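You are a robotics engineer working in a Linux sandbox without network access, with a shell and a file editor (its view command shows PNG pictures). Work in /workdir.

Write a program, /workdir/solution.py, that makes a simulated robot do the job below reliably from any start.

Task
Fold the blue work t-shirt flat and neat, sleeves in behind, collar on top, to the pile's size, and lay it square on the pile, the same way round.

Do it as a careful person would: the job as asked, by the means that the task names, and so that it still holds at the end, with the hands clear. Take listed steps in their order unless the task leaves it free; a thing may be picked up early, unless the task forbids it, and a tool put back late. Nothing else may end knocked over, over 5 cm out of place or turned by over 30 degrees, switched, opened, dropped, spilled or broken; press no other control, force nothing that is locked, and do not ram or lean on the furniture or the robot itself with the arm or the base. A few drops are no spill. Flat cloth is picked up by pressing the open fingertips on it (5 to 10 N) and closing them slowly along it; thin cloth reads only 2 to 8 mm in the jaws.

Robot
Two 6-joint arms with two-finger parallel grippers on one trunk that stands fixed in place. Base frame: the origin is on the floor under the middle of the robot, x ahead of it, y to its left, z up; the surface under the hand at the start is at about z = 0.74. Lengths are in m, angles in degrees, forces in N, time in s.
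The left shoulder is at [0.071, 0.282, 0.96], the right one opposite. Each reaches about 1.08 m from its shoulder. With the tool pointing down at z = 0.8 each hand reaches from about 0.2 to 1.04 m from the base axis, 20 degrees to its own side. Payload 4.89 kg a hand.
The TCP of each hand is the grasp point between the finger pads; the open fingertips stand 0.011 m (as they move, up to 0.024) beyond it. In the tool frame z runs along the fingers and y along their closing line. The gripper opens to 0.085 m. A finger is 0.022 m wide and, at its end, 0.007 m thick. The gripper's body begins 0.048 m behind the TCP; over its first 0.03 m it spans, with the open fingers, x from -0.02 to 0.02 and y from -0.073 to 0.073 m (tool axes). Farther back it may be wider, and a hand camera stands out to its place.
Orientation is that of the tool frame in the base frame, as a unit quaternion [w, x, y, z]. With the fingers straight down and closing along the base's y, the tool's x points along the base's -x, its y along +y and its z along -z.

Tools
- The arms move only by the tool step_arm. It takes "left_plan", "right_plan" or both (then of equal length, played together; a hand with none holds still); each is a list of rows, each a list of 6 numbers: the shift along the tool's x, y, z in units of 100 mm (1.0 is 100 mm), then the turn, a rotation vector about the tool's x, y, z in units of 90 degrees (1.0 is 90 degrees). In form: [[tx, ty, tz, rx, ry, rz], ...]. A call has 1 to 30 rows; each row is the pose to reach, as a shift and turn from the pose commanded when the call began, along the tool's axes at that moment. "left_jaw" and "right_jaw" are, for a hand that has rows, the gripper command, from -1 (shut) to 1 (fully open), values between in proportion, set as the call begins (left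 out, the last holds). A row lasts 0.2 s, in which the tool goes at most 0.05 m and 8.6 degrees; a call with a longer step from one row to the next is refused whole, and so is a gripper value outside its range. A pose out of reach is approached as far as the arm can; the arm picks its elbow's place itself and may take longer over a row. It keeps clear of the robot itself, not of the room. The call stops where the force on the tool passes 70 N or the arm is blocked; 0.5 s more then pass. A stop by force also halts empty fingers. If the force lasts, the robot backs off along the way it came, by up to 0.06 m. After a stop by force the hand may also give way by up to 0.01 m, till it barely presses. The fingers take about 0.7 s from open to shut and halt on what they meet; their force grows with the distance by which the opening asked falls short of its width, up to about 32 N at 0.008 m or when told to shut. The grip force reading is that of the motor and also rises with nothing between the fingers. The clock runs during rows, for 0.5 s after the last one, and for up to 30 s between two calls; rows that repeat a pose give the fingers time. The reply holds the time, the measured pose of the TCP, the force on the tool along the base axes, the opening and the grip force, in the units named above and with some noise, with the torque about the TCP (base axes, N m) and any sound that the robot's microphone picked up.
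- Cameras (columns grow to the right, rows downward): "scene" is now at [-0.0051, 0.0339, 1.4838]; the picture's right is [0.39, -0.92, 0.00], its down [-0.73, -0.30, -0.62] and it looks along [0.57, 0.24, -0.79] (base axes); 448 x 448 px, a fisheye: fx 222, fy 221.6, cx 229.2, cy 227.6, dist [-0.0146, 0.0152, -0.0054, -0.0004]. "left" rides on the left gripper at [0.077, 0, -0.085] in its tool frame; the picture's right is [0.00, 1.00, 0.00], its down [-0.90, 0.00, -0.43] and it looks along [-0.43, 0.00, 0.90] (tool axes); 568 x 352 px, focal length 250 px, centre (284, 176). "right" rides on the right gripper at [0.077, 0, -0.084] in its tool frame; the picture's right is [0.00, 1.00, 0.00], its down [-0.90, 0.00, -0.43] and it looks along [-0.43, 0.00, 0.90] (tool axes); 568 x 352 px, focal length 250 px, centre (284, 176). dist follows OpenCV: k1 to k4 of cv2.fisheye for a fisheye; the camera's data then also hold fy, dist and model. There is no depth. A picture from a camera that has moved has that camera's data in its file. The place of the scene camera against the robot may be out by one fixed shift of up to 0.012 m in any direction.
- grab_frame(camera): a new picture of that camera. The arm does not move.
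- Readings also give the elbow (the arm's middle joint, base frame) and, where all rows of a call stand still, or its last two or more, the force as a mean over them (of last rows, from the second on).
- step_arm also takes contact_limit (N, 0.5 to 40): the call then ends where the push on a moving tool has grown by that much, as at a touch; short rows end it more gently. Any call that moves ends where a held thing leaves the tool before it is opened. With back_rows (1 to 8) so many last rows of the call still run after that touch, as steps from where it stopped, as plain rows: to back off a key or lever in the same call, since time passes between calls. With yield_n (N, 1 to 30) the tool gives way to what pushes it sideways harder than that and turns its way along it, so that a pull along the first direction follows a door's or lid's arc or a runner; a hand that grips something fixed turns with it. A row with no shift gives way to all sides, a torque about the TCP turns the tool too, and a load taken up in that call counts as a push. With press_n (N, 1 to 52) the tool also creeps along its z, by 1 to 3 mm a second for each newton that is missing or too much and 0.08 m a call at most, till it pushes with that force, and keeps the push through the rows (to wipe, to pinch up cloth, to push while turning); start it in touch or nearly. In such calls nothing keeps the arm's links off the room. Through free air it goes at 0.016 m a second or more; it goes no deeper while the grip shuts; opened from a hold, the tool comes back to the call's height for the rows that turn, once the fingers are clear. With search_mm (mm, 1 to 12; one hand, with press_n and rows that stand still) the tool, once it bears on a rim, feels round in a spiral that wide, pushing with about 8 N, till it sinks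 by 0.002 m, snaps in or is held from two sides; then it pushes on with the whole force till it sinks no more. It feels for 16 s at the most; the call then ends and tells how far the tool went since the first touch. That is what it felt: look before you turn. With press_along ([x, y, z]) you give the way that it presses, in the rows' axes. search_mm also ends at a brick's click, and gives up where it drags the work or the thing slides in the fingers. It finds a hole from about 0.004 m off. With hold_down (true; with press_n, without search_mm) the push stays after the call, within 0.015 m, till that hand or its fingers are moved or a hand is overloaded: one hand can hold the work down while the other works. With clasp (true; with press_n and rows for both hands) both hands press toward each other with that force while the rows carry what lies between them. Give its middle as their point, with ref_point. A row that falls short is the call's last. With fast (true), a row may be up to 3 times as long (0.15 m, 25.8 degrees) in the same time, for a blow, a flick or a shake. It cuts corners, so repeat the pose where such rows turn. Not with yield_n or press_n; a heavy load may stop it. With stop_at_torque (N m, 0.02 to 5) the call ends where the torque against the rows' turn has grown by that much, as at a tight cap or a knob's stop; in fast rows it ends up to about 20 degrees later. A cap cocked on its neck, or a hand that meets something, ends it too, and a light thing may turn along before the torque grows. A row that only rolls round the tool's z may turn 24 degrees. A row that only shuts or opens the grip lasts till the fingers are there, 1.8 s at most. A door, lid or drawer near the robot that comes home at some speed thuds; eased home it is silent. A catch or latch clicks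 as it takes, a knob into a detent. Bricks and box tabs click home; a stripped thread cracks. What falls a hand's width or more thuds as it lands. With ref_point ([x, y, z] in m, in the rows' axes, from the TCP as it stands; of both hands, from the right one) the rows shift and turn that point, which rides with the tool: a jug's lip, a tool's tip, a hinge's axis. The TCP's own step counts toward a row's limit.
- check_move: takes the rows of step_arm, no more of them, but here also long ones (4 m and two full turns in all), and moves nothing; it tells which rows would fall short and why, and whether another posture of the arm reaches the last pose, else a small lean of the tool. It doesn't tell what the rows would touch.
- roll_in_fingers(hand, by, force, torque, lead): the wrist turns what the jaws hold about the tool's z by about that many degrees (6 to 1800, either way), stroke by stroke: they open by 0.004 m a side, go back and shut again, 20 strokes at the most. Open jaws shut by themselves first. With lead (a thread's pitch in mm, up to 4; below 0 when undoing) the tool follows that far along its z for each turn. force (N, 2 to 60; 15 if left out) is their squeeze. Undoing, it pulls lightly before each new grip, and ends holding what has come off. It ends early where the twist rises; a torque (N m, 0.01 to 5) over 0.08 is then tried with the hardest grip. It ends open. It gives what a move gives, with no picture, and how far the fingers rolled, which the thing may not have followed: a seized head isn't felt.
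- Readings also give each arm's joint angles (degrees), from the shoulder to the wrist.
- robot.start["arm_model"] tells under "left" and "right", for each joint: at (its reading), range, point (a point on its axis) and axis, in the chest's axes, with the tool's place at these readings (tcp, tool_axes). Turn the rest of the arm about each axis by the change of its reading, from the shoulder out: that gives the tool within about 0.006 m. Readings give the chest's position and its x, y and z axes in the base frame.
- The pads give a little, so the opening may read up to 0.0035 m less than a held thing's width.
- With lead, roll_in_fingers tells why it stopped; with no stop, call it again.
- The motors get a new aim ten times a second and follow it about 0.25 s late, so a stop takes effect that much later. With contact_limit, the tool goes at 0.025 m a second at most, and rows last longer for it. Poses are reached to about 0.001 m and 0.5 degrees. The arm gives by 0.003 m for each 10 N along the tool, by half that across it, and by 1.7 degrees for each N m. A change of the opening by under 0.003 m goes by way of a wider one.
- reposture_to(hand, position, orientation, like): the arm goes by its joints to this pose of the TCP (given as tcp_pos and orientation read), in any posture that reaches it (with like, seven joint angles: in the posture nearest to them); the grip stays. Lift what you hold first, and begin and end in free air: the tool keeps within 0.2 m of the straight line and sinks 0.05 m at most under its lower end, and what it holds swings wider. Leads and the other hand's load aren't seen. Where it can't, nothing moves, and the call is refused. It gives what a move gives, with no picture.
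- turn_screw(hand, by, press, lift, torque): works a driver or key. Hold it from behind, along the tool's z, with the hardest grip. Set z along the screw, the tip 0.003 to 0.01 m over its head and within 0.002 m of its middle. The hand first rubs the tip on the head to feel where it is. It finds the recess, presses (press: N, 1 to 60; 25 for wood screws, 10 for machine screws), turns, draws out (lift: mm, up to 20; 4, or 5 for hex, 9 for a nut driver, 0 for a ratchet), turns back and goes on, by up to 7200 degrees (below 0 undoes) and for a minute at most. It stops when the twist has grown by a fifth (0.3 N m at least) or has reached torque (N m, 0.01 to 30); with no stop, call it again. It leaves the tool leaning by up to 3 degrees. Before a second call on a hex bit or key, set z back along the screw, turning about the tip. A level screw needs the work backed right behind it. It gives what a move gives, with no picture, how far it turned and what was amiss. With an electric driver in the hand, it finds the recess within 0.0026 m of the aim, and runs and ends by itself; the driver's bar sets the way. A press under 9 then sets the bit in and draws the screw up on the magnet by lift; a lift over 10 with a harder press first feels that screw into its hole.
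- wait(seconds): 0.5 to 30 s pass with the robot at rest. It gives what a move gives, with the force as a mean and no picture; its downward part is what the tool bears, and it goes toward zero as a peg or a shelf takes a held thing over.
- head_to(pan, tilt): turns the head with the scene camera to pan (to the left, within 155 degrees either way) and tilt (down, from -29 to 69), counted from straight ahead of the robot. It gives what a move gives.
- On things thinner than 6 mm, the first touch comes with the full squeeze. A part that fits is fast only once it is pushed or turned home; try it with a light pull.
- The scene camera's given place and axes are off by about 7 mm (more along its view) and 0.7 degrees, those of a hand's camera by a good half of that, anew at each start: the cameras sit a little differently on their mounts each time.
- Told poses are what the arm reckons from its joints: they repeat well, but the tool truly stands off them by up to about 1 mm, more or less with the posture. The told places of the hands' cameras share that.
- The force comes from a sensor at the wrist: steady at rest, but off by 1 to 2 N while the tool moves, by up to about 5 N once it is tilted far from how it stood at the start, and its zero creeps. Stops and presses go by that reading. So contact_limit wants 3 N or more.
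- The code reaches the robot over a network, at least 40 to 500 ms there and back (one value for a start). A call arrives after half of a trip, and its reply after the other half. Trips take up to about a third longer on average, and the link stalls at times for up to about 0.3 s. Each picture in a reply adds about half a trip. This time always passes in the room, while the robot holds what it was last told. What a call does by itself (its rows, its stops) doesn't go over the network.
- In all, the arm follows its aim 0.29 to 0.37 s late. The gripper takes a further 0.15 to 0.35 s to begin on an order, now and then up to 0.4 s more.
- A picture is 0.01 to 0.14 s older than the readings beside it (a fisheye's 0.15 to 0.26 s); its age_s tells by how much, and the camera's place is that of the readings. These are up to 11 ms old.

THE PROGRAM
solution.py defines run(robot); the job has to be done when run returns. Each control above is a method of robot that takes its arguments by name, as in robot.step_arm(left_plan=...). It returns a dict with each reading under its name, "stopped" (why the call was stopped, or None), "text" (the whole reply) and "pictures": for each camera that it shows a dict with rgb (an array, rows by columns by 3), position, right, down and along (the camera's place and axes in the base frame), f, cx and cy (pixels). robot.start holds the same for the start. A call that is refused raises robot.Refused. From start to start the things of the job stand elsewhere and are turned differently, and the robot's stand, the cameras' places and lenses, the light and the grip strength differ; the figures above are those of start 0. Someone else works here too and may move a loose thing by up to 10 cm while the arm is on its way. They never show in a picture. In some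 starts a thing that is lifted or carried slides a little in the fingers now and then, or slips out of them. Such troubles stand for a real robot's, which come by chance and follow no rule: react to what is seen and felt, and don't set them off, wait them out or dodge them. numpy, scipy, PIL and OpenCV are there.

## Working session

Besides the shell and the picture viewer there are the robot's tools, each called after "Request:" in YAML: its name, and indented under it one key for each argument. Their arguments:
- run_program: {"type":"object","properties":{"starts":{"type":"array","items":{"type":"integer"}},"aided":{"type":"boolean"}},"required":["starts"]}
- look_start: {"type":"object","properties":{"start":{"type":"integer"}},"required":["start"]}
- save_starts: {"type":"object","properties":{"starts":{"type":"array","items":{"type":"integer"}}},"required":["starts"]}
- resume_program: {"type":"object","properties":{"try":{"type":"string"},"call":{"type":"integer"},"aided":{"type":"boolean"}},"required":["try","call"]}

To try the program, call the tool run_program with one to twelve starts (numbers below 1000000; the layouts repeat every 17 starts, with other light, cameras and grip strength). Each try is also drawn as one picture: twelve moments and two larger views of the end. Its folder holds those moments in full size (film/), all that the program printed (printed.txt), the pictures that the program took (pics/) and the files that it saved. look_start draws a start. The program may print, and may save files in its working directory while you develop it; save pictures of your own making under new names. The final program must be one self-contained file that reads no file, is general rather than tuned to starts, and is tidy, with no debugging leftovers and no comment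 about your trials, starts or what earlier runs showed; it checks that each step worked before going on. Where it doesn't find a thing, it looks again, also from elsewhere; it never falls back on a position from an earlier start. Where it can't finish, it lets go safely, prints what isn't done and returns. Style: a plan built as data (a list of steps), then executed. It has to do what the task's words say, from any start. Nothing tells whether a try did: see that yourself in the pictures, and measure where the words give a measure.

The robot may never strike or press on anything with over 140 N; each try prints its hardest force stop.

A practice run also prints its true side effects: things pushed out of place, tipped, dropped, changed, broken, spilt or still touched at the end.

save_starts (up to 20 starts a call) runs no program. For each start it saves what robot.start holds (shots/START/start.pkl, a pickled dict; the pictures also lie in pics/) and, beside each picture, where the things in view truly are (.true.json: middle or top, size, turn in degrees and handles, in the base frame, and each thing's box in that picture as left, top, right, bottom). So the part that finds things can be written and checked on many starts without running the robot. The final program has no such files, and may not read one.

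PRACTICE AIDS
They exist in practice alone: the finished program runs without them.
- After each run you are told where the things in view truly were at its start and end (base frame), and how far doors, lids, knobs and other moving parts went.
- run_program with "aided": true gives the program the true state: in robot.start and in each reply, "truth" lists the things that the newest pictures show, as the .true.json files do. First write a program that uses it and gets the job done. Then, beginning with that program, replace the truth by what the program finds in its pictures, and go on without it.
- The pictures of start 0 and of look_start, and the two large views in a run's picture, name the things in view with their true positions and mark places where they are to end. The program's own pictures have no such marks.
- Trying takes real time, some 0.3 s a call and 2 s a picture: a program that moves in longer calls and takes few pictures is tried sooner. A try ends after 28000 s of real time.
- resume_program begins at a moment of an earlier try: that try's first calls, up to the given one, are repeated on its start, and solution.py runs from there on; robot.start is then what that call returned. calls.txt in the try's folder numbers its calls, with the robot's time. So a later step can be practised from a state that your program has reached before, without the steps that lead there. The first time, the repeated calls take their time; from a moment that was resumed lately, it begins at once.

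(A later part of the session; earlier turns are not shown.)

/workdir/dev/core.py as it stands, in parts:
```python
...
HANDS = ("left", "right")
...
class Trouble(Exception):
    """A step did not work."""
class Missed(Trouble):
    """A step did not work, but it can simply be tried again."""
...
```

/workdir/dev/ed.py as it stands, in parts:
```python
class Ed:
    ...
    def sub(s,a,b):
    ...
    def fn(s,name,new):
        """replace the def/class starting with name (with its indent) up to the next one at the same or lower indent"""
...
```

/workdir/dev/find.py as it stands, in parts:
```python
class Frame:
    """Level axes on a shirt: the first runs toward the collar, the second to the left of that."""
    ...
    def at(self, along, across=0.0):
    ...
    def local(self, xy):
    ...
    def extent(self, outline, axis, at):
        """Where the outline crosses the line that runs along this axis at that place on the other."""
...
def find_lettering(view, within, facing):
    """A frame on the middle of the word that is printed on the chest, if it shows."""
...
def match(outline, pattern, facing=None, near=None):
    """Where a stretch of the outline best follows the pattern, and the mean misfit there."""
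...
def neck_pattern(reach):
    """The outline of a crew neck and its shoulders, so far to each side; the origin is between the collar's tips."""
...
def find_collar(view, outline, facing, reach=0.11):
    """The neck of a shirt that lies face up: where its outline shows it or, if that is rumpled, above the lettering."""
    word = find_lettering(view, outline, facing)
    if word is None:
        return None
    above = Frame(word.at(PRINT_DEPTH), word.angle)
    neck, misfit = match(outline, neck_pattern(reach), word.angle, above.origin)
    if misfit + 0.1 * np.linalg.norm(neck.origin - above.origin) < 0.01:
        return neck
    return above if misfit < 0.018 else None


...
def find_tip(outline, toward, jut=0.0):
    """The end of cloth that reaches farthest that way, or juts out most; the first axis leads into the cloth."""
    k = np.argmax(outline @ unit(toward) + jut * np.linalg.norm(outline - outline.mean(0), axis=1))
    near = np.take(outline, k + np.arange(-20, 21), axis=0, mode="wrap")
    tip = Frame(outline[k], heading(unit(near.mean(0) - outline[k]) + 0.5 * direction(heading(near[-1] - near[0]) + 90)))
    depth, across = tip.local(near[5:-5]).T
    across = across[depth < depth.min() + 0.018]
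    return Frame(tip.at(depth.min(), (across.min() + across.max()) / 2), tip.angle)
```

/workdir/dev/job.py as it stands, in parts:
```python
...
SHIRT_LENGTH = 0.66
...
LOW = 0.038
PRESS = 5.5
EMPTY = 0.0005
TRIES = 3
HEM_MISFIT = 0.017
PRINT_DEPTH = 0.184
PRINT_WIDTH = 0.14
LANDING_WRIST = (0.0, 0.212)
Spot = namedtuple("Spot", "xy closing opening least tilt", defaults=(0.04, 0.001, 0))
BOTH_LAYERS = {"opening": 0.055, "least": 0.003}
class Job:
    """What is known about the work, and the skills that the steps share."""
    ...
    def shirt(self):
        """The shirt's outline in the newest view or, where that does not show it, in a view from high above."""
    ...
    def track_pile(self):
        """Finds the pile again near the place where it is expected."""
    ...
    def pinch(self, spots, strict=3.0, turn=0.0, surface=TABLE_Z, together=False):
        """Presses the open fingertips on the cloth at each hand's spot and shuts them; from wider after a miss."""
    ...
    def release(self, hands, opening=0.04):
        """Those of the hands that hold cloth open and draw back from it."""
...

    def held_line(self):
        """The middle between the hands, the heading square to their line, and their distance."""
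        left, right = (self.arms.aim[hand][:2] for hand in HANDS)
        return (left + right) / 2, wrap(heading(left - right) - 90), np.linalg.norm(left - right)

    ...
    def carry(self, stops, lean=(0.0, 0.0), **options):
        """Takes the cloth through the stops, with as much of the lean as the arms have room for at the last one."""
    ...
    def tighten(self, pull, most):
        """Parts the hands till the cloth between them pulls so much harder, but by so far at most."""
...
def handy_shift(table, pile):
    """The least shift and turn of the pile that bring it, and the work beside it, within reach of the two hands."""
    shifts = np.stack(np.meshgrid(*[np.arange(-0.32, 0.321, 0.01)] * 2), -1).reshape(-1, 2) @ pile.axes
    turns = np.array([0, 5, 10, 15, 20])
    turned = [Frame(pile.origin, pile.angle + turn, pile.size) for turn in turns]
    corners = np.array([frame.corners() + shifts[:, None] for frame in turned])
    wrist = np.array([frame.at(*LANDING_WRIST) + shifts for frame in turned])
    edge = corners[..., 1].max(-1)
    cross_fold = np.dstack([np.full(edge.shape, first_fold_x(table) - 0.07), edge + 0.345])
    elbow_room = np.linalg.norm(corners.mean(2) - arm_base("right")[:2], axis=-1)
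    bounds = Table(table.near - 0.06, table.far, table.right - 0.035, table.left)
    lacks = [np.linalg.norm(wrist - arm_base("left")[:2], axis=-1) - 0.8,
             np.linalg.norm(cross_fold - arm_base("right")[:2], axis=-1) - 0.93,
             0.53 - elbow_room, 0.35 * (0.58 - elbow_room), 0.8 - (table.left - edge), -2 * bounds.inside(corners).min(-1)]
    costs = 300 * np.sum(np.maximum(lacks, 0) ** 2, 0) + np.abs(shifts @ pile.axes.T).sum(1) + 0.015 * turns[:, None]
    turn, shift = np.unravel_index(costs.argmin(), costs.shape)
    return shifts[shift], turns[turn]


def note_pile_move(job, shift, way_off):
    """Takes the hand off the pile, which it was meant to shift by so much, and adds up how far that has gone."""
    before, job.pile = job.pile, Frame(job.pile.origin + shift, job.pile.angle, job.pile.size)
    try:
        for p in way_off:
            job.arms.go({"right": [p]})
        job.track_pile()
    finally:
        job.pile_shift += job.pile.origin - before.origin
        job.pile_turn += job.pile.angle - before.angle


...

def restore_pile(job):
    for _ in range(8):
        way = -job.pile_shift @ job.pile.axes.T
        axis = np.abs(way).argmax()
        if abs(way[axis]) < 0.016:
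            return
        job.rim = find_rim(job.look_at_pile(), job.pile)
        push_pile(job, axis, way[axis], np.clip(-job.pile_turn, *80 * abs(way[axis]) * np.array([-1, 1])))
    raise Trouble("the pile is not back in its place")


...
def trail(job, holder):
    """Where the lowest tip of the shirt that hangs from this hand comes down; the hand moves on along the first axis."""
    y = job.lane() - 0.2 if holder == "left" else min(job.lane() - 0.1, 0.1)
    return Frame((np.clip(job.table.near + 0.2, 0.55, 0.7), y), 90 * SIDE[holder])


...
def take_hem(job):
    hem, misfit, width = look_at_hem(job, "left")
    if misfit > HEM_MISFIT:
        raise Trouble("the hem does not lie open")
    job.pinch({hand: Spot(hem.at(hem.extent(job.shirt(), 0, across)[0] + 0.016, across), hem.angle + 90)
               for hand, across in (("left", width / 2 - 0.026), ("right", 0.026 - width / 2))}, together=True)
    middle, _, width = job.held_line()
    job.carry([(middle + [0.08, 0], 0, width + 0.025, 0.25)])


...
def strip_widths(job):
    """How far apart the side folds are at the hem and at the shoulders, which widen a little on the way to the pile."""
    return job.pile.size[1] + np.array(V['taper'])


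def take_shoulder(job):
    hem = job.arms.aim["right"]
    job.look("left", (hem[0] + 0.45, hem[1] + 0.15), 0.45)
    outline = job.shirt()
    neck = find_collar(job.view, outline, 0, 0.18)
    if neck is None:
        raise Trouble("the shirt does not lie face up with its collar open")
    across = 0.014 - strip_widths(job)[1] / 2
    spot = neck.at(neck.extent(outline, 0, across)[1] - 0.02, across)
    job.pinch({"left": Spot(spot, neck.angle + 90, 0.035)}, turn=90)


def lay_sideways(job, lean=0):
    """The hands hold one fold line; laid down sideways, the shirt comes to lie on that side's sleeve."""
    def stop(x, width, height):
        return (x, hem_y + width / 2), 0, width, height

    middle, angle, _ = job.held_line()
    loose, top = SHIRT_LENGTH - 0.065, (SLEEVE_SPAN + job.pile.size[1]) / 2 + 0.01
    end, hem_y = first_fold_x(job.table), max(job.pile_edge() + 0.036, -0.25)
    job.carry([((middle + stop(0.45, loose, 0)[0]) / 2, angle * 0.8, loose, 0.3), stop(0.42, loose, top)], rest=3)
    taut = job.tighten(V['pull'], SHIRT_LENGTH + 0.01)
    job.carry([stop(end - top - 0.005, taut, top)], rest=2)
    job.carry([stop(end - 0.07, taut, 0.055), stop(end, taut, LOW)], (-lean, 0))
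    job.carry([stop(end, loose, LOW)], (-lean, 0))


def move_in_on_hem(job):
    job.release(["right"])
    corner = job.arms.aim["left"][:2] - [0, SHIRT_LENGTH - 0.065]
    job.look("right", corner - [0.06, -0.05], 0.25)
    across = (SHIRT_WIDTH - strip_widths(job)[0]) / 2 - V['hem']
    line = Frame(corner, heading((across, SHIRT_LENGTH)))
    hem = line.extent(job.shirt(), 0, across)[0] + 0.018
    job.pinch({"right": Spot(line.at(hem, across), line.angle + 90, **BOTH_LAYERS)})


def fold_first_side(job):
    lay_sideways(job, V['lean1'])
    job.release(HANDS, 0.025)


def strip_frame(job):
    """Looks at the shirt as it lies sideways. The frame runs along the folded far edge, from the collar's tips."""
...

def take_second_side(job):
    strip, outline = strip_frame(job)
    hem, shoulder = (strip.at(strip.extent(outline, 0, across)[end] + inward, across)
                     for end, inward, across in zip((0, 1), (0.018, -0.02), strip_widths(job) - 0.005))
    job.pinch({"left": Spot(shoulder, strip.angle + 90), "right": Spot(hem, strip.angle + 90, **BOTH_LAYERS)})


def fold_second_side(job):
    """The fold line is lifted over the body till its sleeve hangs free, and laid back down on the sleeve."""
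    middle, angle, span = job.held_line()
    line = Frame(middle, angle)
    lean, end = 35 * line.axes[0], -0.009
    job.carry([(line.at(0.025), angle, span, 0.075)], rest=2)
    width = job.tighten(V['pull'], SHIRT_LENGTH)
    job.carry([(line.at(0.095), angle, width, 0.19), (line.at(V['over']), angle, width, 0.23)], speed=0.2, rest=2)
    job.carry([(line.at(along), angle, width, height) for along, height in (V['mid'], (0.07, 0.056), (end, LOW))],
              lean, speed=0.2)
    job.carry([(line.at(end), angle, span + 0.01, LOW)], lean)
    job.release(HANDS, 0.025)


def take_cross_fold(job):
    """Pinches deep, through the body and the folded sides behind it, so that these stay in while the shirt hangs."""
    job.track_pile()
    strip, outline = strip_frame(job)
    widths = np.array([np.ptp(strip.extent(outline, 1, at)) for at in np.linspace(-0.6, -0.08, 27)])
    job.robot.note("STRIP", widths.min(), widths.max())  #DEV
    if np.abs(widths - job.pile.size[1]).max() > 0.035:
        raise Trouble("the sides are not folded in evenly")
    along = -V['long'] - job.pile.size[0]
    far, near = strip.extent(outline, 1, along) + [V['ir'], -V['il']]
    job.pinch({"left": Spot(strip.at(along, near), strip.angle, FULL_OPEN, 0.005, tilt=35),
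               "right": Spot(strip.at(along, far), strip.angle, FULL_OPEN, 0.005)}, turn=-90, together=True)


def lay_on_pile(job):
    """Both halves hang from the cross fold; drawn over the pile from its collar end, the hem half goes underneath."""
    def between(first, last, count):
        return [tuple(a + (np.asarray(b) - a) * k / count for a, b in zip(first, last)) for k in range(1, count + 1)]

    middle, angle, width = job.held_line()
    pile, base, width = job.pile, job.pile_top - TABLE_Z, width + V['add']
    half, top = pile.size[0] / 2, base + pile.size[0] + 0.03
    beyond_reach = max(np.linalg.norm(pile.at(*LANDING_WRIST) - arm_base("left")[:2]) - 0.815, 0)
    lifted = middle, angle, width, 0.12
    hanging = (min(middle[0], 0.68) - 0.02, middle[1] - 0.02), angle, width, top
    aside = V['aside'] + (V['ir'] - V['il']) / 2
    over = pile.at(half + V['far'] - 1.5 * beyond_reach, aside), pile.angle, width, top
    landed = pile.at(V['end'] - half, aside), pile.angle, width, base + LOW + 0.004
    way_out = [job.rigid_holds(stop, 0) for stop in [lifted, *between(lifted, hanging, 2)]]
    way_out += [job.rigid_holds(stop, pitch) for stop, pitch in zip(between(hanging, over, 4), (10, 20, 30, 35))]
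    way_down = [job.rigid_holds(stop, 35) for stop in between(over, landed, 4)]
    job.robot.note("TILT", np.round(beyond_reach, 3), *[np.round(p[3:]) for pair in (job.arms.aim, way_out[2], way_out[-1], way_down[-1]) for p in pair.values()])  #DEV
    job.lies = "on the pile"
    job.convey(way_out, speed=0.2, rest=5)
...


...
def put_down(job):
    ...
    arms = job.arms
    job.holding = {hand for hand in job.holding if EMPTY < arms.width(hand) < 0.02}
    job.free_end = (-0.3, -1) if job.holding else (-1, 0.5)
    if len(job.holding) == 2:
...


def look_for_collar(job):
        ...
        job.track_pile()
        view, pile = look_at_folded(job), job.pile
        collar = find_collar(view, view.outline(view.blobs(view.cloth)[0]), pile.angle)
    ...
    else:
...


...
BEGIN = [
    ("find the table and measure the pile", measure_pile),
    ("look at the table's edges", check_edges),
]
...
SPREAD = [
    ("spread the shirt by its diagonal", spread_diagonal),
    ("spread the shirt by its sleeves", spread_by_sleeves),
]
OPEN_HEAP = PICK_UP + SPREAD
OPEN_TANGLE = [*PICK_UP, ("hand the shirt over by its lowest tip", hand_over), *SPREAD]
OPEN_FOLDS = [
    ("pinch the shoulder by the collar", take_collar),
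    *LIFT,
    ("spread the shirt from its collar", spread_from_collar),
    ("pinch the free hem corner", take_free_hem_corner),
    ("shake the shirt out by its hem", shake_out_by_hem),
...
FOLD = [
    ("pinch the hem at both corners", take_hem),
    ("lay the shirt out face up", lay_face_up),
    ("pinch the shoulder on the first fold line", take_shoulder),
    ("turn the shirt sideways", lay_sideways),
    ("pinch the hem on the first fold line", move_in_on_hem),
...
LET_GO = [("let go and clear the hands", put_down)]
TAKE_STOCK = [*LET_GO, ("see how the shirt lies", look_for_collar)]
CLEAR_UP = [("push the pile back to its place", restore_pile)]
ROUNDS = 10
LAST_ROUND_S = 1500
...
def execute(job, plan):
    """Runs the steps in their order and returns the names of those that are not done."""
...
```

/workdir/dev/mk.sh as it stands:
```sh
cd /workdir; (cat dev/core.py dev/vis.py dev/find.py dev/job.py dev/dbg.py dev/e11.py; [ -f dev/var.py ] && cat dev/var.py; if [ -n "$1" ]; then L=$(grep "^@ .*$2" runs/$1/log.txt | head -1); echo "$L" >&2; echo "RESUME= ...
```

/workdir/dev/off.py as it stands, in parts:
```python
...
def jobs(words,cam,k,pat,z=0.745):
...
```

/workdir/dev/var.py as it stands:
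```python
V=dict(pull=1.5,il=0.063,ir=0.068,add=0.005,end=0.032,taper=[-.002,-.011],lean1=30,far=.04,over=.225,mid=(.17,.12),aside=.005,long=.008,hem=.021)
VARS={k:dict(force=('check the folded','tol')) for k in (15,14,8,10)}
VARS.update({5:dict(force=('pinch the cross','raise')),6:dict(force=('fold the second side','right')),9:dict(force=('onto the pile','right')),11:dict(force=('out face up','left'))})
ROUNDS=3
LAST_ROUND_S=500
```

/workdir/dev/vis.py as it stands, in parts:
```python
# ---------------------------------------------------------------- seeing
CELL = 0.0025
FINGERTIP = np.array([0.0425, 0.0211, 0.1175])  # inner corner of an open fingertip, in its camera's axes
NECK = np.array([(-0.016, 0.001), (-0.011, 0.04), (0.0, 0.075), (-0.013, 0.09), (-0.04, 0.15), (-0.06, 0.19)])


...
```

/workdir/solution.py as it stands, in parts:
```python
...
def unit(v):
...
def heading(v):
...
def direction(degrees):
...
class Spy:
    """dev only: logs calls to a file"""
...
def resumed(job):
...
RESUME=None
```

```bash
cd /workdir; cat > /tmp/t.py <<'E'
import sys; sys.path.insert(0,'/workdir/dev')
from off import *
for j in jobs("shoulder on the first","l","*","032_* 035_* 037_*",0.745):
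    if j.cam['position'][2]<1.1: continue
    j.holding=set(HANDS); v=j.view; o=j.shirt(); w=find_lettering(v,o,0)
    if w is None: print(j.name,'none'); continue
    above=Frame(w.at(PRINT_DEPTH),w.angle); n,m=match(o,neck_pattern(.18),w.angle,above.origin); d=np.linalg.norm(n.origin-above.origin)
    print(j.name[:17],w.size.round(3),round(w.angle),'m %.4f d %.3f'%(m,d),'top %.3f'%w.extent(o,0,0)[1],w.extent(o,1,0).round(2),'neck' if m+.1*d<.01 else 'ABOVE' if m<.018 else 'NO')
E
python3 /tmp/t.py
```

```text
032_start100/108_ [0.018 0.14 ] 1 m 0.0041 d 0.004 top 0.167 [-0.27  0.29] neck
032_start100/330_ [0.019 0.136] 4 m 0.0042 d 0.008 top 0.160 [-0.29  0.25] neck
032_start100/474_ [0.021 0.118] 2 m 0.0029 d 0.013 top 0.173 [-0.25  0.25] neck
032_start101/107_ [0.018 0.135] 2 m 0.0032 d 0.008 top 0.164 [-0.26  0.29] neck
032_start86/110_l [0.017 0.138] -2 m 0.0027 d 0.005 top 0.163 [-0.27  0.28] neck
032_start88/111_l [0.018 0.138] 3 m 0.0040 d 0.007 top 0.166 [-0.27  0.29] neck
032_start90/100_l [0.017 0.14 ] 2 m 0.0040 d 0.004 top 0.169 [-0.28  0.28] neck
032_start90/256_l [0.019 0.13 ] 1 m 0.0035 d 0.018 top 0.168 [-0.23  0.27] neck
032_start90/402_l [0.018 0.132] 3 m 0.0075 d 0.042 top 0.168 [-0.22  0.27] ABOVE
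032_start92/108_l [0.018 0.134] 0 m 0.0032 d 0.008 top 0.164 [-0.24  0.29] neck
032_start92/262_l [0.019 0.128] 8 m 0.0032 d 0.012 top 0.161 [-0.26  0.26] neck
032_start94/112_l [0.019 0.136] 10 m 0.0044 d 0.007 top 0.161 [-0.27  0.28] neck
032_start95/109_l [0.017 0.14 ] 2 m 0.0048 d 0.005 top 0.162 [-0.26  0.29] neck
032_start95/257_l [0.017 0.132] 5 m 0.0055 d 0.025 top 0.172 [-0.26  0.25] neck
032_start98/112_l [0.018 0.136] 5 m 0.0035 d 0.005 top 0.162 [-0.27  0.27] neck
032_start98/239_l [0.015 0.14 ] 0 m 0.0043 d 0.000 top 0.164 [-0.28  0.27] neck
032_start99/108_l [0.018 0.135] 3 m 0.0034 d 0.003 top 0.164 [-0.26  0.29] neck
032_start99/264_l [0.021 0.112] -6 m 0.0096 d 0.030 top 0.149 [-0.22  0.26] ABOVE
035_start234/114_ [0.018 0.143] 2 m 0.0032 d 0.004 top 0.164 [-0.25  0.29] neck
035_start234/269_ [0.02  0.123] 2 m 0.0061 d 0.029 top 0.156 [-0.23  0.24] neck
035_start235/117_ [0.018 0.134] 6 m 0.0043 d 0.004 top 0.162 [-0.27  0.29] neck
035_start235/275_ [0.019 0.128] -3 m 0.0081 d 0.049 top 0.161 [-0.25  0.16] ABOVE
035_start236/115_ [0.018 0.141] 5 m 0.0046 d 0.002 top 0.166 [-0.26  0.29] neck
035_start236/280_ [0.021 0.126] -5 m 0.0058 d 0.050 top 0.154 [-0.25  0.2 ] ABOVE
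035_start237/114_ [0.018 0.14 ] 3 m 0.0037 d 0.003 top 0.164 [-0.26  0.29] neck
035_start238/114_ [0.018 0.135] 2 m 0.0032 d 0.002 top 0.166 [-0.25  0.3 ] neck
035_start239/109_ [0.018 0.138] -3 m 0.0035 d 0.008 top 0.159 [-0.27  0.29] neck
035_start240/112_ [0.018 0.135] 2 m 0.0029 d 0.005 top 0.162 [-0.25  0.29] neck
035_start241/112_ [0.018 0.138] 1 m 0.0041 d 0.004 top 0.166 [-0.26  0.28] neck
035_start242/111_ [0.019 0.133] 5 m 0.0036 d 0.008 top 0.162 [-0.27  0.29] neck
035_start245/114_ [0.018 0.138] 2 m 0.0036 d 0.006 top 0.162 [-0.25  0.29] neck
035_start246/116_ [0.022 0.132] 9 m 0.0034 d 0.007 top 0.161 [-0.26  0.28] neck
035_start250/116_ [0.017 0.14 ] 2 m 0.0035 d 0.003 top 0.167 [-0.27  0.28] neck
037_start107/112_ [0.019 0.14 ] 3 m 0.0025 d 0.005 top 0.170 [-0.25  0.29] neck
037_start107/264_ [0.019 0.135] 1 m 0.0047 d 0.009 top 0.156 [-0.24  0.26] neck
037_start108/109_ [0.018 0.14 ] 1 m 0.0068 d 0.005 top 0.153 [-0.27  0.27] neck
037_start108/320_ [0.029 0.111] -14 m 0.0148 d 0.018 top 0.142 [-0.26  0.11] ABOVE
037_start110/114_ [0.018 0.135] 6 m 0.0030 d 0.005 top 0.163 [-0.27  0.29] neck
037_start110/292_ [0.021 0.079] 21 m 1.0118 d 0.171 top 0.064 [-0.25  0.07] NO
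037_start111/115_ [0.018 0.137] 3 m 0.0026 d 0.006 top 0.165 [-0.25  0.28] neck
037_start111/306_ [0.018 0.14 ] 0 m 0.0021 d 0.006 top 0.166 [-0.28  0.27] neck
037_start112/111_ [0.019 0.137] 2 m 0.0026 d 0.008 top 0.166 [-0.25  0.28] neck
037_start112/277_ [0.018 0.138] 5 m 0.0024 d 0.016 top 0.169 [-0.25  0.27] neck
037_start113/323_ [0.017 0.14 ] -4 m 0.0047 d 0.010 top 0.163 [-0.26  0.26] neck
037_start116/115_ [0.018 0.137] 2 m 0.0036 d 0.008 top 0.165 [-0.28  0.27] neck
037_start116/297_ [0.022 0.108] 4 m 1.0062 d 0.098 top 0.121 [-0.26  0.12] NO
037_start116/409_left none
037_start117/111_ [0.018 0.142] 4 m 0.0038 d 0.001 top 0.168 [-0.24  0.29] neck
037_start117/276_ [0.018 0.138] 0 m 0.0048 d 0.018 top 0.149 [-0.27  0.25] neck
```

```bash
cd /workdir; cat > /tmp/t.py <<'E'
import sys; sys.path.insert(0,'/workdir/dev')
from off import *
for j in jobs("pinch the second fold","l","*","032_* 035_* 037_*",0.748):
    if j.cam['position'][2]<1.1: continue
    j.holding=set(HANDS); j.look=lambda *a:None; F,o=strip_frame(j); w=find_lettering(j.view,o,F.angle)
    if w is None: print(j.name,'none'); continue
    print(j.name[:17],w.size.round(3),round(w.angle-F.angle),F.local(w.origin).round(3),[round(F.extent(o,1,a)[1],3) for a in(-.4,-.5,-.6)])
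E
python3 /tmp/t.py; cat dev/m11.py; cat dev/ed.py
```

```text
032_start100/151_ [0.018 0.14 ] 3 [-0.181  0.121] [np.float64(0.345), np.float64(0.357), np.float64(0.355)]
032_start100/370_ [0.019 0.141] 2 [-0.177  0.12 ] [np.float64(0.346), np.float64(0.338), np.float64(0.323)]
032_start100/512_ [0.019 0.14 ] -2 [-0.185  0.123] [np.float64(0.361), np.float64(0.365), np.float64(0.361)]
032_start101/148_ [0.017 0.138] 0 [-0.175  0.113] [np.float64(0.316), np.float64(0.322), np.float64(0.315)]
032_start86/151_l [0.017 0.14 ] 2 [-0.165  0.117] [np.float64(0.365), np.float64(0.361), np.float64(0.352)]
032_start88/150_l [0.018 0.14 ] 1 [-0.175  0.114] [np.float64(0.346), np.float64(0.35), np.float64(0.336)]
032_start90/142_l [0.02 0.14] 1 [-0.18   0.119] [np.float64(0.342), np.float64(0.354), np.float64(0.353)]
032_start90/158_l [0.018 0.135] 3 [-0.184  0.119] [np.float64(0.342), np.float64(0.345), np.float64(0.339)]
032_start90/174_l [0.017 0.128] 3 [-0.185  0.121] [np.float64(0.339), np.float64(0.335), np.float64(0.327)]
032_start90/293_l [0.018 0.143] 5 [-0.178  0.1  ] [np.float64(0.318), np.float64(0.305), np.float64(0.292)]
032_start90/441_l [0.017 0.142] -2 [-0.181  0.117] [np.float64(0.359), np.float64(0.361), np.float64(0.358)]
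032_start92/149_l [0.017 0.138] 2 [-0.175  0.115] [np.float64(0.315), np.float64(0.31), np.float64(0.32)]
032_start92/301_l [0.018 0.142] 0 [-0.174  0.12 ] [np.float64(0.307), np.float64(0.309), np.float64(0.314)]
032_start94/152_l [0.018 0.143] 1 [-0.177  0.109] [np.float64(0.319), np.float64(0.313), np.float64(0.31)]
032_start95/147_l [0.016 0.143] 0 [-0.176  0.108] [np.float64(0.358), np.float64(0.362), np.float64(0.36)]
032_start95/295_l [0.017 0.14 ] 0 [-0.182  0.117] [np.float64(0.351), np.float64(0.36), np.float64(0.363)]
032_start98/279_l [0.018 0.14 ] 0 [-0.18   0.112] [np.float64(0.35), np.float64(0.345), np.float64(0.331)]
032_start99/149_l [0.018 0.137] 2 [-0.179  0.121] [np.float64(0.345), np.float64(0.352), np.float64(0.359)]
032_start99/301_l [0.018 0.14 ] 1 [-0.18   0.123] [np.float64(0.368), np.float64(0.366), np.float64(0.357)]
035_start234/154_ [0.016 0.14 ] 0 [-0.174  0.122] [np.float64(0.371), np.float64(0.375), np.float64(0.363)]
035_start234/307_ [0.02 0.14] -2 [-0.175  0.129] [np.float64(0.379), np.float64(0.373), np.float64(0.37)]
035_start235/160_ [0.018 0.14 ] -1 [-0.182  0.122] [np.float64(0.37), np.float64(0.366), np.float64(0.36)]
035_start235/313_ [0.019 0.135] 2 [-0.158  0.179] [np.float64(0.366), np.float64(0.38), np.float64(0.387)]
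035_start236/156_ [0.018 0.138] 0 [-0.183  0.12 ] [np.float64(0.36), np.float64(0.363), np.float64(0.366)]
035_start236/317_ [0.017 0.133] 1 [-0.148  0.164] [np.float64(0.359), np.float64(0.369), np.float64(0.367)]
035_start237/155_ [0.018 0.142] 0 [-0.171  0.122] [np.float64(0.315), np.float64(0.305), np.float64(0.301)]
035_start238/154_ [0.019 0.138] -2 [-0.177  0.117] [np.float64(0.327), np.float64(0.322), np.float64(0.32)]
035_start239/150_ [0.017 0.145] 0 [-0.163  0.115] [np.float64(0.362), np.float64(0.364), np.float64(0.363)]
035_start240/153_ [0.016 0.14 ] 1 [-0.182  0.116] [np.float64(0.363), np.float64(0.357), np.float64(0.349)]
035_start241/152_ [0.018 0.14 ] 1 [-0.17  0.12] [np.float64(0.359), np.float64(0.361), np.float64(0.363)]
035_start242/151_ [0.015 0.138] 0 [-0.176  0.119] [np.float64(0.333), np.float64(0.323), np.float64(0.319)]
035_start245/156_ [0.018 0.14 ] 1 [-0.176  0.113] [np.float64(0.318), np.float64(0.304), np.float64(0.305)]
035_start246/156_ [0.018 0.142] 0 [-0.176  0.119] [np.float64(0.318), np.float64(0.314), np.float64(0.322)]
035_start250/158_ [0.015 0.14 ] 0 [-0.177  0.117] [np.float64(0.366), np.float64(0.361), np.float64(0.361)]
037_start107/154_ [0.018 0.138] 0 [-0.181  0.12 ] [np.float64(0.357), np.float64(0.369), np.float64(0.371)]
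037_start107/302_ [0.02  0.142] 3 [-0.173  0.104] [np.float64(0.33), np.float64(0.316), np.float64(0.303)]
037_start108/149_ [0.018 0.143] 0 [-0.18   0.126] [np.float64(0.363), np.float64(0.364), np.float64(0.355)]
037_start108/352_ [0.018 0.142] 9 [-0.187  0.196] [np.float64(0.401), np.float64(0.381), np.float64(0.357)]
037_start110/154_ [0.016 0.138] 0 [-0.177  0.117] [np.float64(0.332), np.float64(0.329), np.float64(0.319)]
037_start111/155_ [0.018 0.138] 0 [-0.176  0.115] [np.float64(0.314), np.float64(0.309), np.float64(0.311)]
037_start111/344_ [0.018 0.14 ] -2 [-0.179  0.122] [np.float64(0.327), np.float64(0.312), np.float64(0.314)]
037_start112/152_ [0.018 0.142] 0 [-0.181  0.118] [np.float64(0.366), np.float64(0.364), np.float64(0.36)]
037_start112/315_ [0.019 0.14 ] 1 [-0.179  0.113] [np.float64(0.35), np.float64(0.345), np.float64(0.334)]
037_start113/360_ [0.017 0.143] 1 [-0.174  0.129] [np.float64(0.353), np.float64(0.347), np.float64(0.34)]
037_start116/157_ [0.019 0.14 ] -1 [-0.18   0.125] [np.float64(0.359), np.float64(0.358), np.float64(0.355)]
037_start117/152_ [0.018 0.14 ] 1 [-0.184  0.121] [np.float64(0.348), np.float64(0.352), np.float64(0.373)]
037_start117/311_ [0.018 0.142] -1 [-0.176  0.131] [np.float64(0.372), np.float64(0.37), np.float64(0.366)]
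import sys,json,os,time,traceback; sys.path.insert(0,'/workdir/dev'); os.chdir('/tmp')
os.environ['OMP_NUM_THREADS']=os.environ['OPENBLAS_NUM_THREADS']='1'
from mock import *
exec(open('/workdir/dev/lay.py').read())
HALF=np.vstack([[(0,0.235),(0.385,0.235),(0.37,0.275),(0.51,0.335)],S.NECK[::-1]+[0.66,0]])
SH=np.vstack([HALF*[1,-1],HALF[::-1]])
def ring(P): P=np.array(P,float); return S.spaced(np.vstack([P,P[:1]]))
def one(n):
    import io,contextlib; out=io.StringIO()
    with contextlib.redirect_stdout(out):
        tr=json.load(open(f'/workdir/shots/{n}/pics/000_scene.true.json'))['things']; _,_,x0,yl=LAY[n]; x0+=(x0-.2)*.05; S.refine_table=lambda v,t:S.Table(x0,x0+.75,yl-1.385,yl)
        p=max((t for t in tr if t['name'].startswith('folded')),key=lambda t:t['centre'][2])
        m=Mock(n); m.table=S.Table(x0,x0+.75,yl-1.4,yl); job=S.Job(m); st={}
        st['pile']=S.Frame(p['centre'][:2],p['yaw']+90,np.array([.36,.276]))
        S.find_table=lambda *a:m.table; S.find_pile=lambda v:st['pile']; S.find_rim=lambda *a:0; S.find_again=lambda *a:(st['pile'],0); m.note=lambda *a:a[0]=='TILT' and print('  ',*a); mt=S.match; S.match=lambda o,p,f=None,n=None:mt(o,p,f)
        class V: 
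            seen=cloth=np.ones((9,9),bool); xy=np.zeros((9,9,2)); z=0; area=lambda s,o:s.seen
        def pic(*a,**k): job.view=V(); return job.view
        S.find_collar=lambda v,o,f,r=.11:mt(o,S.neck_pattern(r),f)[0] if r>.11 else None; V.outline=lambda *a:0; V.blobs=lambda *a:[0]; job.picture=pic; S.printed=lambda v:v.seen; job.shirt=lambda:st['o']; job.loose_cloth=lambda:step is not S.look_for_collar
        A=np.array(tr[0]['own_corners'][0][:2]); st['o']=ring([A,A+[.2,-.15],A+[.2,.05]])
        job.arms.force=lambda h:np.array([*S.direction(job.held_line()[1]+90)*-S.SIDE[h]*max(job.held_line()[2]-(.76 if step is S.spread_diagonal else .66 if step in(S.spread_by_sleeves,S.spread_from_collar) else .41 if step is S.shake_out_by_hem else .62),0)*60,7*(job.arms.aim[h][2]<(.812 if step is S.take_collar else .77))])
        sp=S.spread
        def spread(job,*a):
            sp(job,*a); c,_,w=job.held_line(); f=max(x0+.12,.46)
            if step is S.spread_from_collar: st['o']=ring([c+[0,-.34],c+[0,.34],[c[0]-.39,c[1]-.12]])
            elif 'w' not in st: st['o']=ring([c+[0,-.35],c+[0,.35],[f+.05,c[1]+.12]]); st['w']=.64
            else: st['o']=ring([c+[0,-.235],c+[0,.235],[f,c[1]+.235],[f,c[1]-.235]])
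            return w
        S.spread=spread
        lk=job.look
        def look(*a):
            if step in (S.spread_diagonal,S.spread_from_collar,S.hand_over): h=S.OTHER[a[0]]; c=job.arms.aim[h][:2]; st['o']=ring(c+S.SIDE[h]*np.array([[0,-.47],[.1,0],[-.1,0]]))
            return lk(*a)
        job.look=look
        rel=job.release
        def release(*a,**k): st['h']={h:job.arms.aim[h].copy() for h in S.HANDS}; rel(*a,**k)
        job.release=release
        cg=S.choose_grasps
        def choose(*a,**k):
            return cg(*a,**k)
        S.choose_grasps=choose
        def put(ang,lo,hi,slack=0,off=.12):
            F=S.Frame(st['h']['right'][:2],ang); P=ring(SH); P[:,1]=np.clip(P[:,1],lo,hi)
            st['o']=ring(F.origin+(P+[-.016-slack,off])@F.axes)
        if hasattr(S,'push_pile'):
            pp=S.push_pile
            def push(job,axis,shift,turn):
                P=st['pile']; st['pile']=S.Frame(P.origin+shift*P.axes[axis],P.angle+turn,P.size); pp(job,axis,shift,turn); print('   push',axis,round(shift,3))
            S.push_pile=push
            sl=S.slide_pile
            def slide(job,shift,turn):
                P=st['pile']; st['pile']=S.Frame(P.origin+shift,P.angle+turn,P.size); print('   slide',shift.round(2),turn); sl(job,shift,turn)
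            S.slide_pile=slide
        tp=S.touch_pile
        def touch(job,h): tp(job,h); job.arms.go({'right':[S.moved(job.arms.aim['right'],z=.789)]})
        S.touch_pile=touch
        tr0=job.arms.trace
        def trc(ways):
            paths,strain=tr0(ways)
            if step is S.lay_on_pile and len(paths)==2 and len(ways['left'])>2:
                P=paths; dev=[]
                if 'r' not in st: st['r']={h:S.axes_of(job.arms.aim[h]).T@S.unit(job.arms.aim['left'][:3]-job.arms.aim['right'][:3]) for h in P}; st['g']={h:S.axes_of(job.arms.aim[h]).T@[0,0,-.024] for h in P}
                g={h:P[h][:,:3]+S.axes_of(P[h])@st['g'][h] for h in P}; L=S.unit(g['left']-g['right'])
                print('   dev',*[int(np.degrees(np.arccos(np.clip(np.sum(S.axes_of(P[h])@st['r'][h]*L,-1),-1,1))).max()) for h in S.HANDS],round(strain,3) or '')
            return paths,strain
        job.arms.trace=trc
        print('layout',n); t=time.time()
        for name,step,*_ in S.BEGIN+S.OPEN_HEAP+S.FOLD[:-1]+S.TAKE_STOCK+S.OPEN_FOLDS+S.LET_GO+S.OPEN_FOLDS+S.FOLD[:2]+S.LET_GO+S.OPEN_FOLDS+S.FOLD[:5]+S.LET_GO+S.OPEN_TANGLE[:-1]+S.LET_GO+S.CLEAR_UP+S.LET_GO:
            try: step(job)
            except Exception as e:
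                print('   FAIL',name,repr(e),[f.lineno for f in traceback.extract_tb(e.__traceback__)][1:]); break
            if step is S.lay_hem_open: put(0,-1,1,0,.22)
            if step is S.put_down and job.lies=='in a heap': c=min(st['h'].values(),key=lambda p:p[2])[:2]; st['o']=ring([c,c+[.1,.4],c+[-.1,.4]])
            if step is S.lay_face_up: put(0,-1,1,job.arms.aim['right'][2]-.79,.21)
            if step is S.lay_sideways: st['h']=dict(job.arms.aim); put(82,-.22,1,0,.21)
            if step is S.fold_first_side: print('   lean1',*[np.round(p[4:]) for p in st['h'].values()])
            if step is S.fold_first_side: put(90,-.135,1)
            if step is S.fold_second_side: st['h']['right'][0]+=.27; st['h']['right'][1]+=.012; put(90,-.135,.14)
        print('   calls',m.n,round(m.st['time']),'cpu',round(time.time()-t,1))
from multiprocessing import Pool
with Pool(4,maxtasksperchild=1) as P:
    for o in P.imap(one,[int(a) for a in sys.argv[1:]] or range(17)): print(o,end='')
class Ed:
    def __init__(s,p): s.p='/workdir/dev/'+p; s.s=open(s.p).read()
    def __enter__(s): return s
    def __exit__(s,t,*a):
        if t is None: open(s.p,'w').write(s.s)
    def sub(s,a,b):
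        assert s.s.count(a)==1,(a,s.s.count(a)); s.s=s.s.replace(a,b)
    def fn(s,name,new):
        """replace the def/class starting with name (with its indent) up to the next one at the same or lower indent"""
        import re
        i=s.s.index(name); ind=len(name)-len(name.lstrip())
        m=re.compile(r'\n+(?= {0,%d}\S)'%ind).search(s.s,i+5); s.s=s.s[:i]+new.rstrip('\n')+(s.s[m.start():] if m else '\n')
```

```bash
cd /workdir; python3 - <<'E'
import sys; sys.path.insert(0,'dev')
from ed import Ed
with Ed('find.py') as e:
    e.sub("return above if misfit < 0.018 else None","return above if misfit < 0.012 else None")
with Ed('job.py') as e:
    e.sub("PRINT_DEPTH = 0.184\nPRINT_WIDTH = 0.14\n","")
    e.sub("PRESS = 5.5\n","PRESS = 5.5\nFOLD_PULL = 1.5\n")
    e.sub("np.array(V['taper'])","np.array([-0.002, -0.016])")
    e.sub("across = 0.014 - strip_widths(job)[1] / 2","across = 0.010 - strip_widths(job)[1] / 2")
    e.sub("job.tighten(V['pull'], SHIRT_LENGTH + 0.01)","job.tighten(FOLD_PULL, SHIRT_LENGTH + 0.01)")
    e.sub("job.tighten(V['pull'], SHIRT_LENGTH)","job.tighten(FOLD_PULL, SHIRT_LENGTH)")
    e.sub("V['hem']","0.021"); e.sub("V['lean1']","lean=30"); e.sub("V['over']","0.225"); e.sub("V['mid']","(0.17, 0.12)")
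    e.sub("-V['long']","-0.008"); e.sub("[V['ir'], -V['il']]","[0.068, -0.063]"); e.sub("V['add']","0.005")
    e.sub("    aside = V['aside'] + (V['ir'] - V['il']) / 2\n","")
    e.sub("half, top = pile.size[0] / 2, base + pile.size[0] + 0.03","half, top, aside = pile.size[0] / 2, base + pile.size[0] + 0.03, 0.007")
    e.sub("V['far']","0.04"); e.sub("V['end']","0.032")
    e.fn("def take_second_side",'''def take_second_side(job):
    """Where the first fold came out deep, the second is set in as well, to keep the collar in the middle."""
    strip, outline = strip_frame(job)
    word = find_lettering(job.view, outline, strip.angle)
    if word is None:
        raise Missed("the front of the shirt does not show")
    too_deep = strip_widths(job)[1] / 2 - 0.01 - strip.local(word.origin)[1]
    if abs(too_deep) > 0.032:
        raise Trouble("the first fold is off its line")
    widths = strip_widths(job) - 0.005 - max(too_deep, 0) / 2
    hem, shoulder = (strip.at(strip.extent(outline, 0, across)[end] + inward, across)
                     for end, inward, across in zip((0, 1), (0.018, -0.02), widths))
    job.pinch({"left": Spot(shoulder, strip.angle + 90), "right": Spot(hem, strip.angle + 90, **BOTH_LAYERS)})
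''')
    e.sub("if np.abs(widths - job.pile.size[1]).max() > 0.035:","if np.abs(widths - strip_widths(job).mean()).max() > 0.035:")
    e.sub("    for _ in range(8):\n        way = -job","    for leeway in np.linspace(0.016, 0.037, 8):\n        way = -job")
    e.sub("if abs(way[axis]) < 0.016:","if abs(way[axis]) < leeway:")
    # parity of a fresh start
    e.sub('''    middle, _, width = job.held_line()
    job.carry([(middle + [0.08, 0]''','''    job.lies = "face up by its hem"
    middle, _, width = job.held_line()
    job.carry([(middle + [0.08, 0]''')
    e.sub('''    neck = find_collar(job.view, outline, 0, 0.18)
    if neck is None:
        raise Trouble("the shirt does not lie face up with its collar open")
''','''    if find_lettering(job.view, outline, 0) is None:
        job.lies = "face down"
        raise Trouble("the shirt does not lie face up")
    neck = find_collar(job.view, outline, 0, 0.18)
    if neck is None:
        raise Trouble("the collar does not lie open")
''')
    e.sub('''    job.release(["right"])
    corner =''','''    job.release(["right"])
    job.lies = "on the table"
    corner =''')
    e.sub('''    def held_line(self):''','''    def still_holding(self):
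        self.holding = {hand for hand in self.holding if EMPTY < self.arms.width(hand) < 0.02}
        return self.holding

    def held_line(self):''')
    e.sub('''    job.holding = {hand for hand in job.holding if EMPTY < arms.width(hand) < 0.02}
    job.free_end = (-0.3, -1) if job.holding else''','''    job.free_end = (-0.3, -1) if job.still_holding() else''')
    e.fn("def run",'''def fresh_start(job):
    """The steps that open the shirt out again, so that it comes to lie face up."""
    if job.lies == "face up by its hem" and job.still_holding() == {"right"}:
        job.lies = "on the table"
        return SPREAD
    if execute(job, TAKE_STOCK):
        return LET_GO + OPEN_TANGLE
    return OPEN_FOLDS if job.collar else OPEN_TANGLE


def run(robot):
    robot = Spy(robot)  #DEV
    job = Job(robot)
    if RESUME: return resumed(job)  #DEV
    undone = execute(job, BEGIN + OPEN_HEAP + FOLD)
    for _ in range(ROUNDS - 1):
        if undone and job.rim is not None and job.arms.now["time"] < LAST_ROUND_S:
            undone = execute(job, fresh_start(job) + FOLD)
    for plan in (LET_GO, CLEAR_UP, LET_GO):
        undone += execute(job, plan)
    print("Not done: " + "; ".join(undone) if undone else "The shirt lies folded on the pile.")
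''')
with Ed('vis.py') as e:
    e.sub("CELL = 0.0025\n","CELL = 0.0025\nPRINT_DEPTH = 0.184  # from the collar's tips down to the lettering\nPRINT_WIDTH = 0.14\n")
E
cat > dev/head.py <<'E'
"""Folds the blue t-shirt and lays it on the pile.

The shirt is opened out by its corners and laid face up. Each side is folded in behind by lifting its fold line and
laying it back down on the sleeve. Held at the cross fold, the shirt is then drawn onto the pile, collar on top.
A pile that both hands cannot reach is slid nearer first and pushed back at the end. Where a step fails or the result
is not neat, the shirt is opened out and folded again.
"""
E
cat > dev/final.sh <<'E'
cd /workdir; cat dev/head.py dev/core.py dev/vis.py dev/find.py dev/job.py | grep -v '#DEV' > solution.py; python3 -c "import solution"; wc -l solution.py; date
E
echo "V={}; VARS={}" > dev/var.py
sh dev/final.sh; grep -n "V\[" solution.py; awk 'length>120{print FILENAME": "FNR" "length}' solution.py; python3 -m pyflakes solution.py 2>&1 | head; python3 - <<'E'
import ast,re
s=open('/workdir/solution.py').read()
for n in ast.walk(ast.parse(s)):
    names=[n.name] if isinstance(n,(ast.FunctionDef,ast.ClassDef)) else [t.id for t in n.targets if isinstance(t,ast.Name)] if isinstance(n,ast.Assign) else []
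    for k in names:
        if len(re.findall(r'\b'+k+r'\b',s))<2: print('unused',k)
E
```

```text
1350 solution.py
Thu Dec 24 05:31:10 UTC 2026
solution.py: 605 121
solution.py: 875 123
solution.py: 947 121
python3.13: No module named pyflakes
unused run
```

```bash
cd /workdir; sed -n '605p;875p;947p' solution.py; python3 - <<'E'
import sys; sys.path.insert(0,'dev')
from ed import Ed
with Ed('job.py') as e:
    e.sub('''        job.track_pile()
        view, pile = look_at_folded''','''        view, pile = look_at_folded''')
    e.sub("0.35 * (0.58 - elbow_room), 0.8 - (table.left - edge), -2 *","0.35 * (0.58 - elbow_room),\n             0.8 - (table.left - edge), -2 *")
    e.sub("Where the lowest tip of the shirt that hangs from this hand comes down; the hand moves on along the first axis.","Where the lowest tip of the hanging shirt comes down; the holding hand moves on along the first axis.")
with Ed('find.py') as e:
    e.sub("    tip = Frame(outline[k], heading(unit(near.mean(0) - outline[k]) + 0.5 * direction(heading(near[-1] - near[0]) + 90)))",
          "    inward = unit(near.mean(0) - outline[k]) + 0.5 * direction(heading(near[-1] - near[0]) + 90)\n    tip = Frame(outline[k], heading(inward))")
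with Ed('m11.py') as e:
    e.sub("        sp=S.spread\n","        sp=S.spread; S.find_lettering=lambda v,o,f:S.Frame((o[:,0].max()-.12,o[:,1].mean()),f)\n")
    e.sub("S.FOLD[:2]+S.LET_GO+","S.FOLD[:2]+S.SPREAD[:1]+S.LET_GO+")
E
sh dev/final.sh; timeout 550 python3 dev/m11.py | grep -v "lean1\|dev" | tr '\n' ' ' | sed 's/layout/\nlayout/g'
```

```text
    tip = Frame(outline[k], heading(unit(near.mean(0) - outline[k]) + 0.5 * direction(heading(near[-1] - near[0]) + 90)))
             0.53 - elbow_room, 0.35 * (0.58 - elbow_room), 0.8 - (table.left - edge), -2 * bounds.inside(corners).min(-1)]
    """Where the lowest tip of the shirt that hangs from this hand comes down; the hand moves on along the first axis."""
1351 solution.py
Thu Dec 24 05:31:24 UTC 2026

layout 0    slide [-0.14  0.05] 0    push 0 0.12    push 1 -0.09    calls 399 717 cpu 13.0 
layout 1    slide [-0.13  0.13] 0    push 1 -0.13    push 0 0.13    calls 399 726 cpu 13.4 
layout 2    slide [0.11 0.12] 0    push 0 -0.12    push 1 -0.11    calls 400 715 cpu 13.9 
layout 3    slide [-0.12  0.07] 0    push 0 0.13    push 1 -0.05    calls 399 723 cpu 13.0 
layout 4    slide [-0.15 -0.04] 0    push 0 0.16    calls 394 704 cpu 12.7 
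layout 5    slide [0.08 0.02] 0    push 0 -0.08    calls 392 707 cpu 12.9 
layout 6    slide [0.1  0.07] 0    push 1 -0.09    push 0 -0.08    calls 399 716 cpu 12.3 
layout 7    slide [-0.16  0.1 ] 0    push 0 0.14    push 1 -0.12    calls 400 718 cpu 12.9 
layout 8    slide [-0.15 -0.27] 10    push 1 0.265    push 0 0.166    push 1 0.029    calls 406 730 cpu 12.8 
layout 9    slide [-0.09 -0.01] 0    push 0 0.09    push 1 -0.02    calls 399 719 cpu 12.8 
layout 10    slide [ 0.12 -0.  ] 0    push 0 -0.12    calls 393 700 cpu 11.0 
layout 11    calls 380 678 cpu 12.3 
layout 12    slide [-0.07  0.02] 0    push 0 0.07    push 1 -0.02    calls 399 724 cpu 13.1 
layout 13    slide [-0.04  0.05] 0    push 1 -0.06    push 0 0.03    calls 399 723 cpu 12.7 
layout 14    slide [0.09 0.16] 10    push 1 -0.17    push 0 -0.07    calls 400 715 cpu 12.5 
layout 15    slide [0.1  0.04] 0    push 0 -0.11    calls 392 703 cpu 11.8 
layout 16    slide [-0.12 -0.13] 0    push 0 0.13    push 1 0.12    calls 400 718 cpu 6.2 
```

```bash
cd /workdir; python3 - <<'E'
import sys; sys.path.insert(0,'dev')
from ed import Ed
with Ed('job.py') as e:
    e.sub("def restore_pile(job):\n","def restore_pile(job):\n    if not job.pile_shift.any():\n        return\n")
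E
sh dev/final.sh; python3 dev/m11.py 8 11 | tail -3; cp solution.py dev/final_038.py; grep -n "#" solution.py | grep -v "# ------"
```

```text
1353 solution.py
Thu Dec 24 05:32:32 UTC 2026
   dev 0 1 
   dev 0 0 
   calls 380 678 cpu 5.5
52:# A pose is [x, y, z, spin, lean_x, lean_y]: the downward tool is spun about the
53:# vertical, then its tip leans along the lean vector (degrees).
316:PRINT_DEPTH = 0.184  # from the collar's tips down to the lettering
318:FINGERTIP = np.array([0.0425, 0.0211, 0.1175])  # inner corner of an open fingertip, in its camera's axes
```

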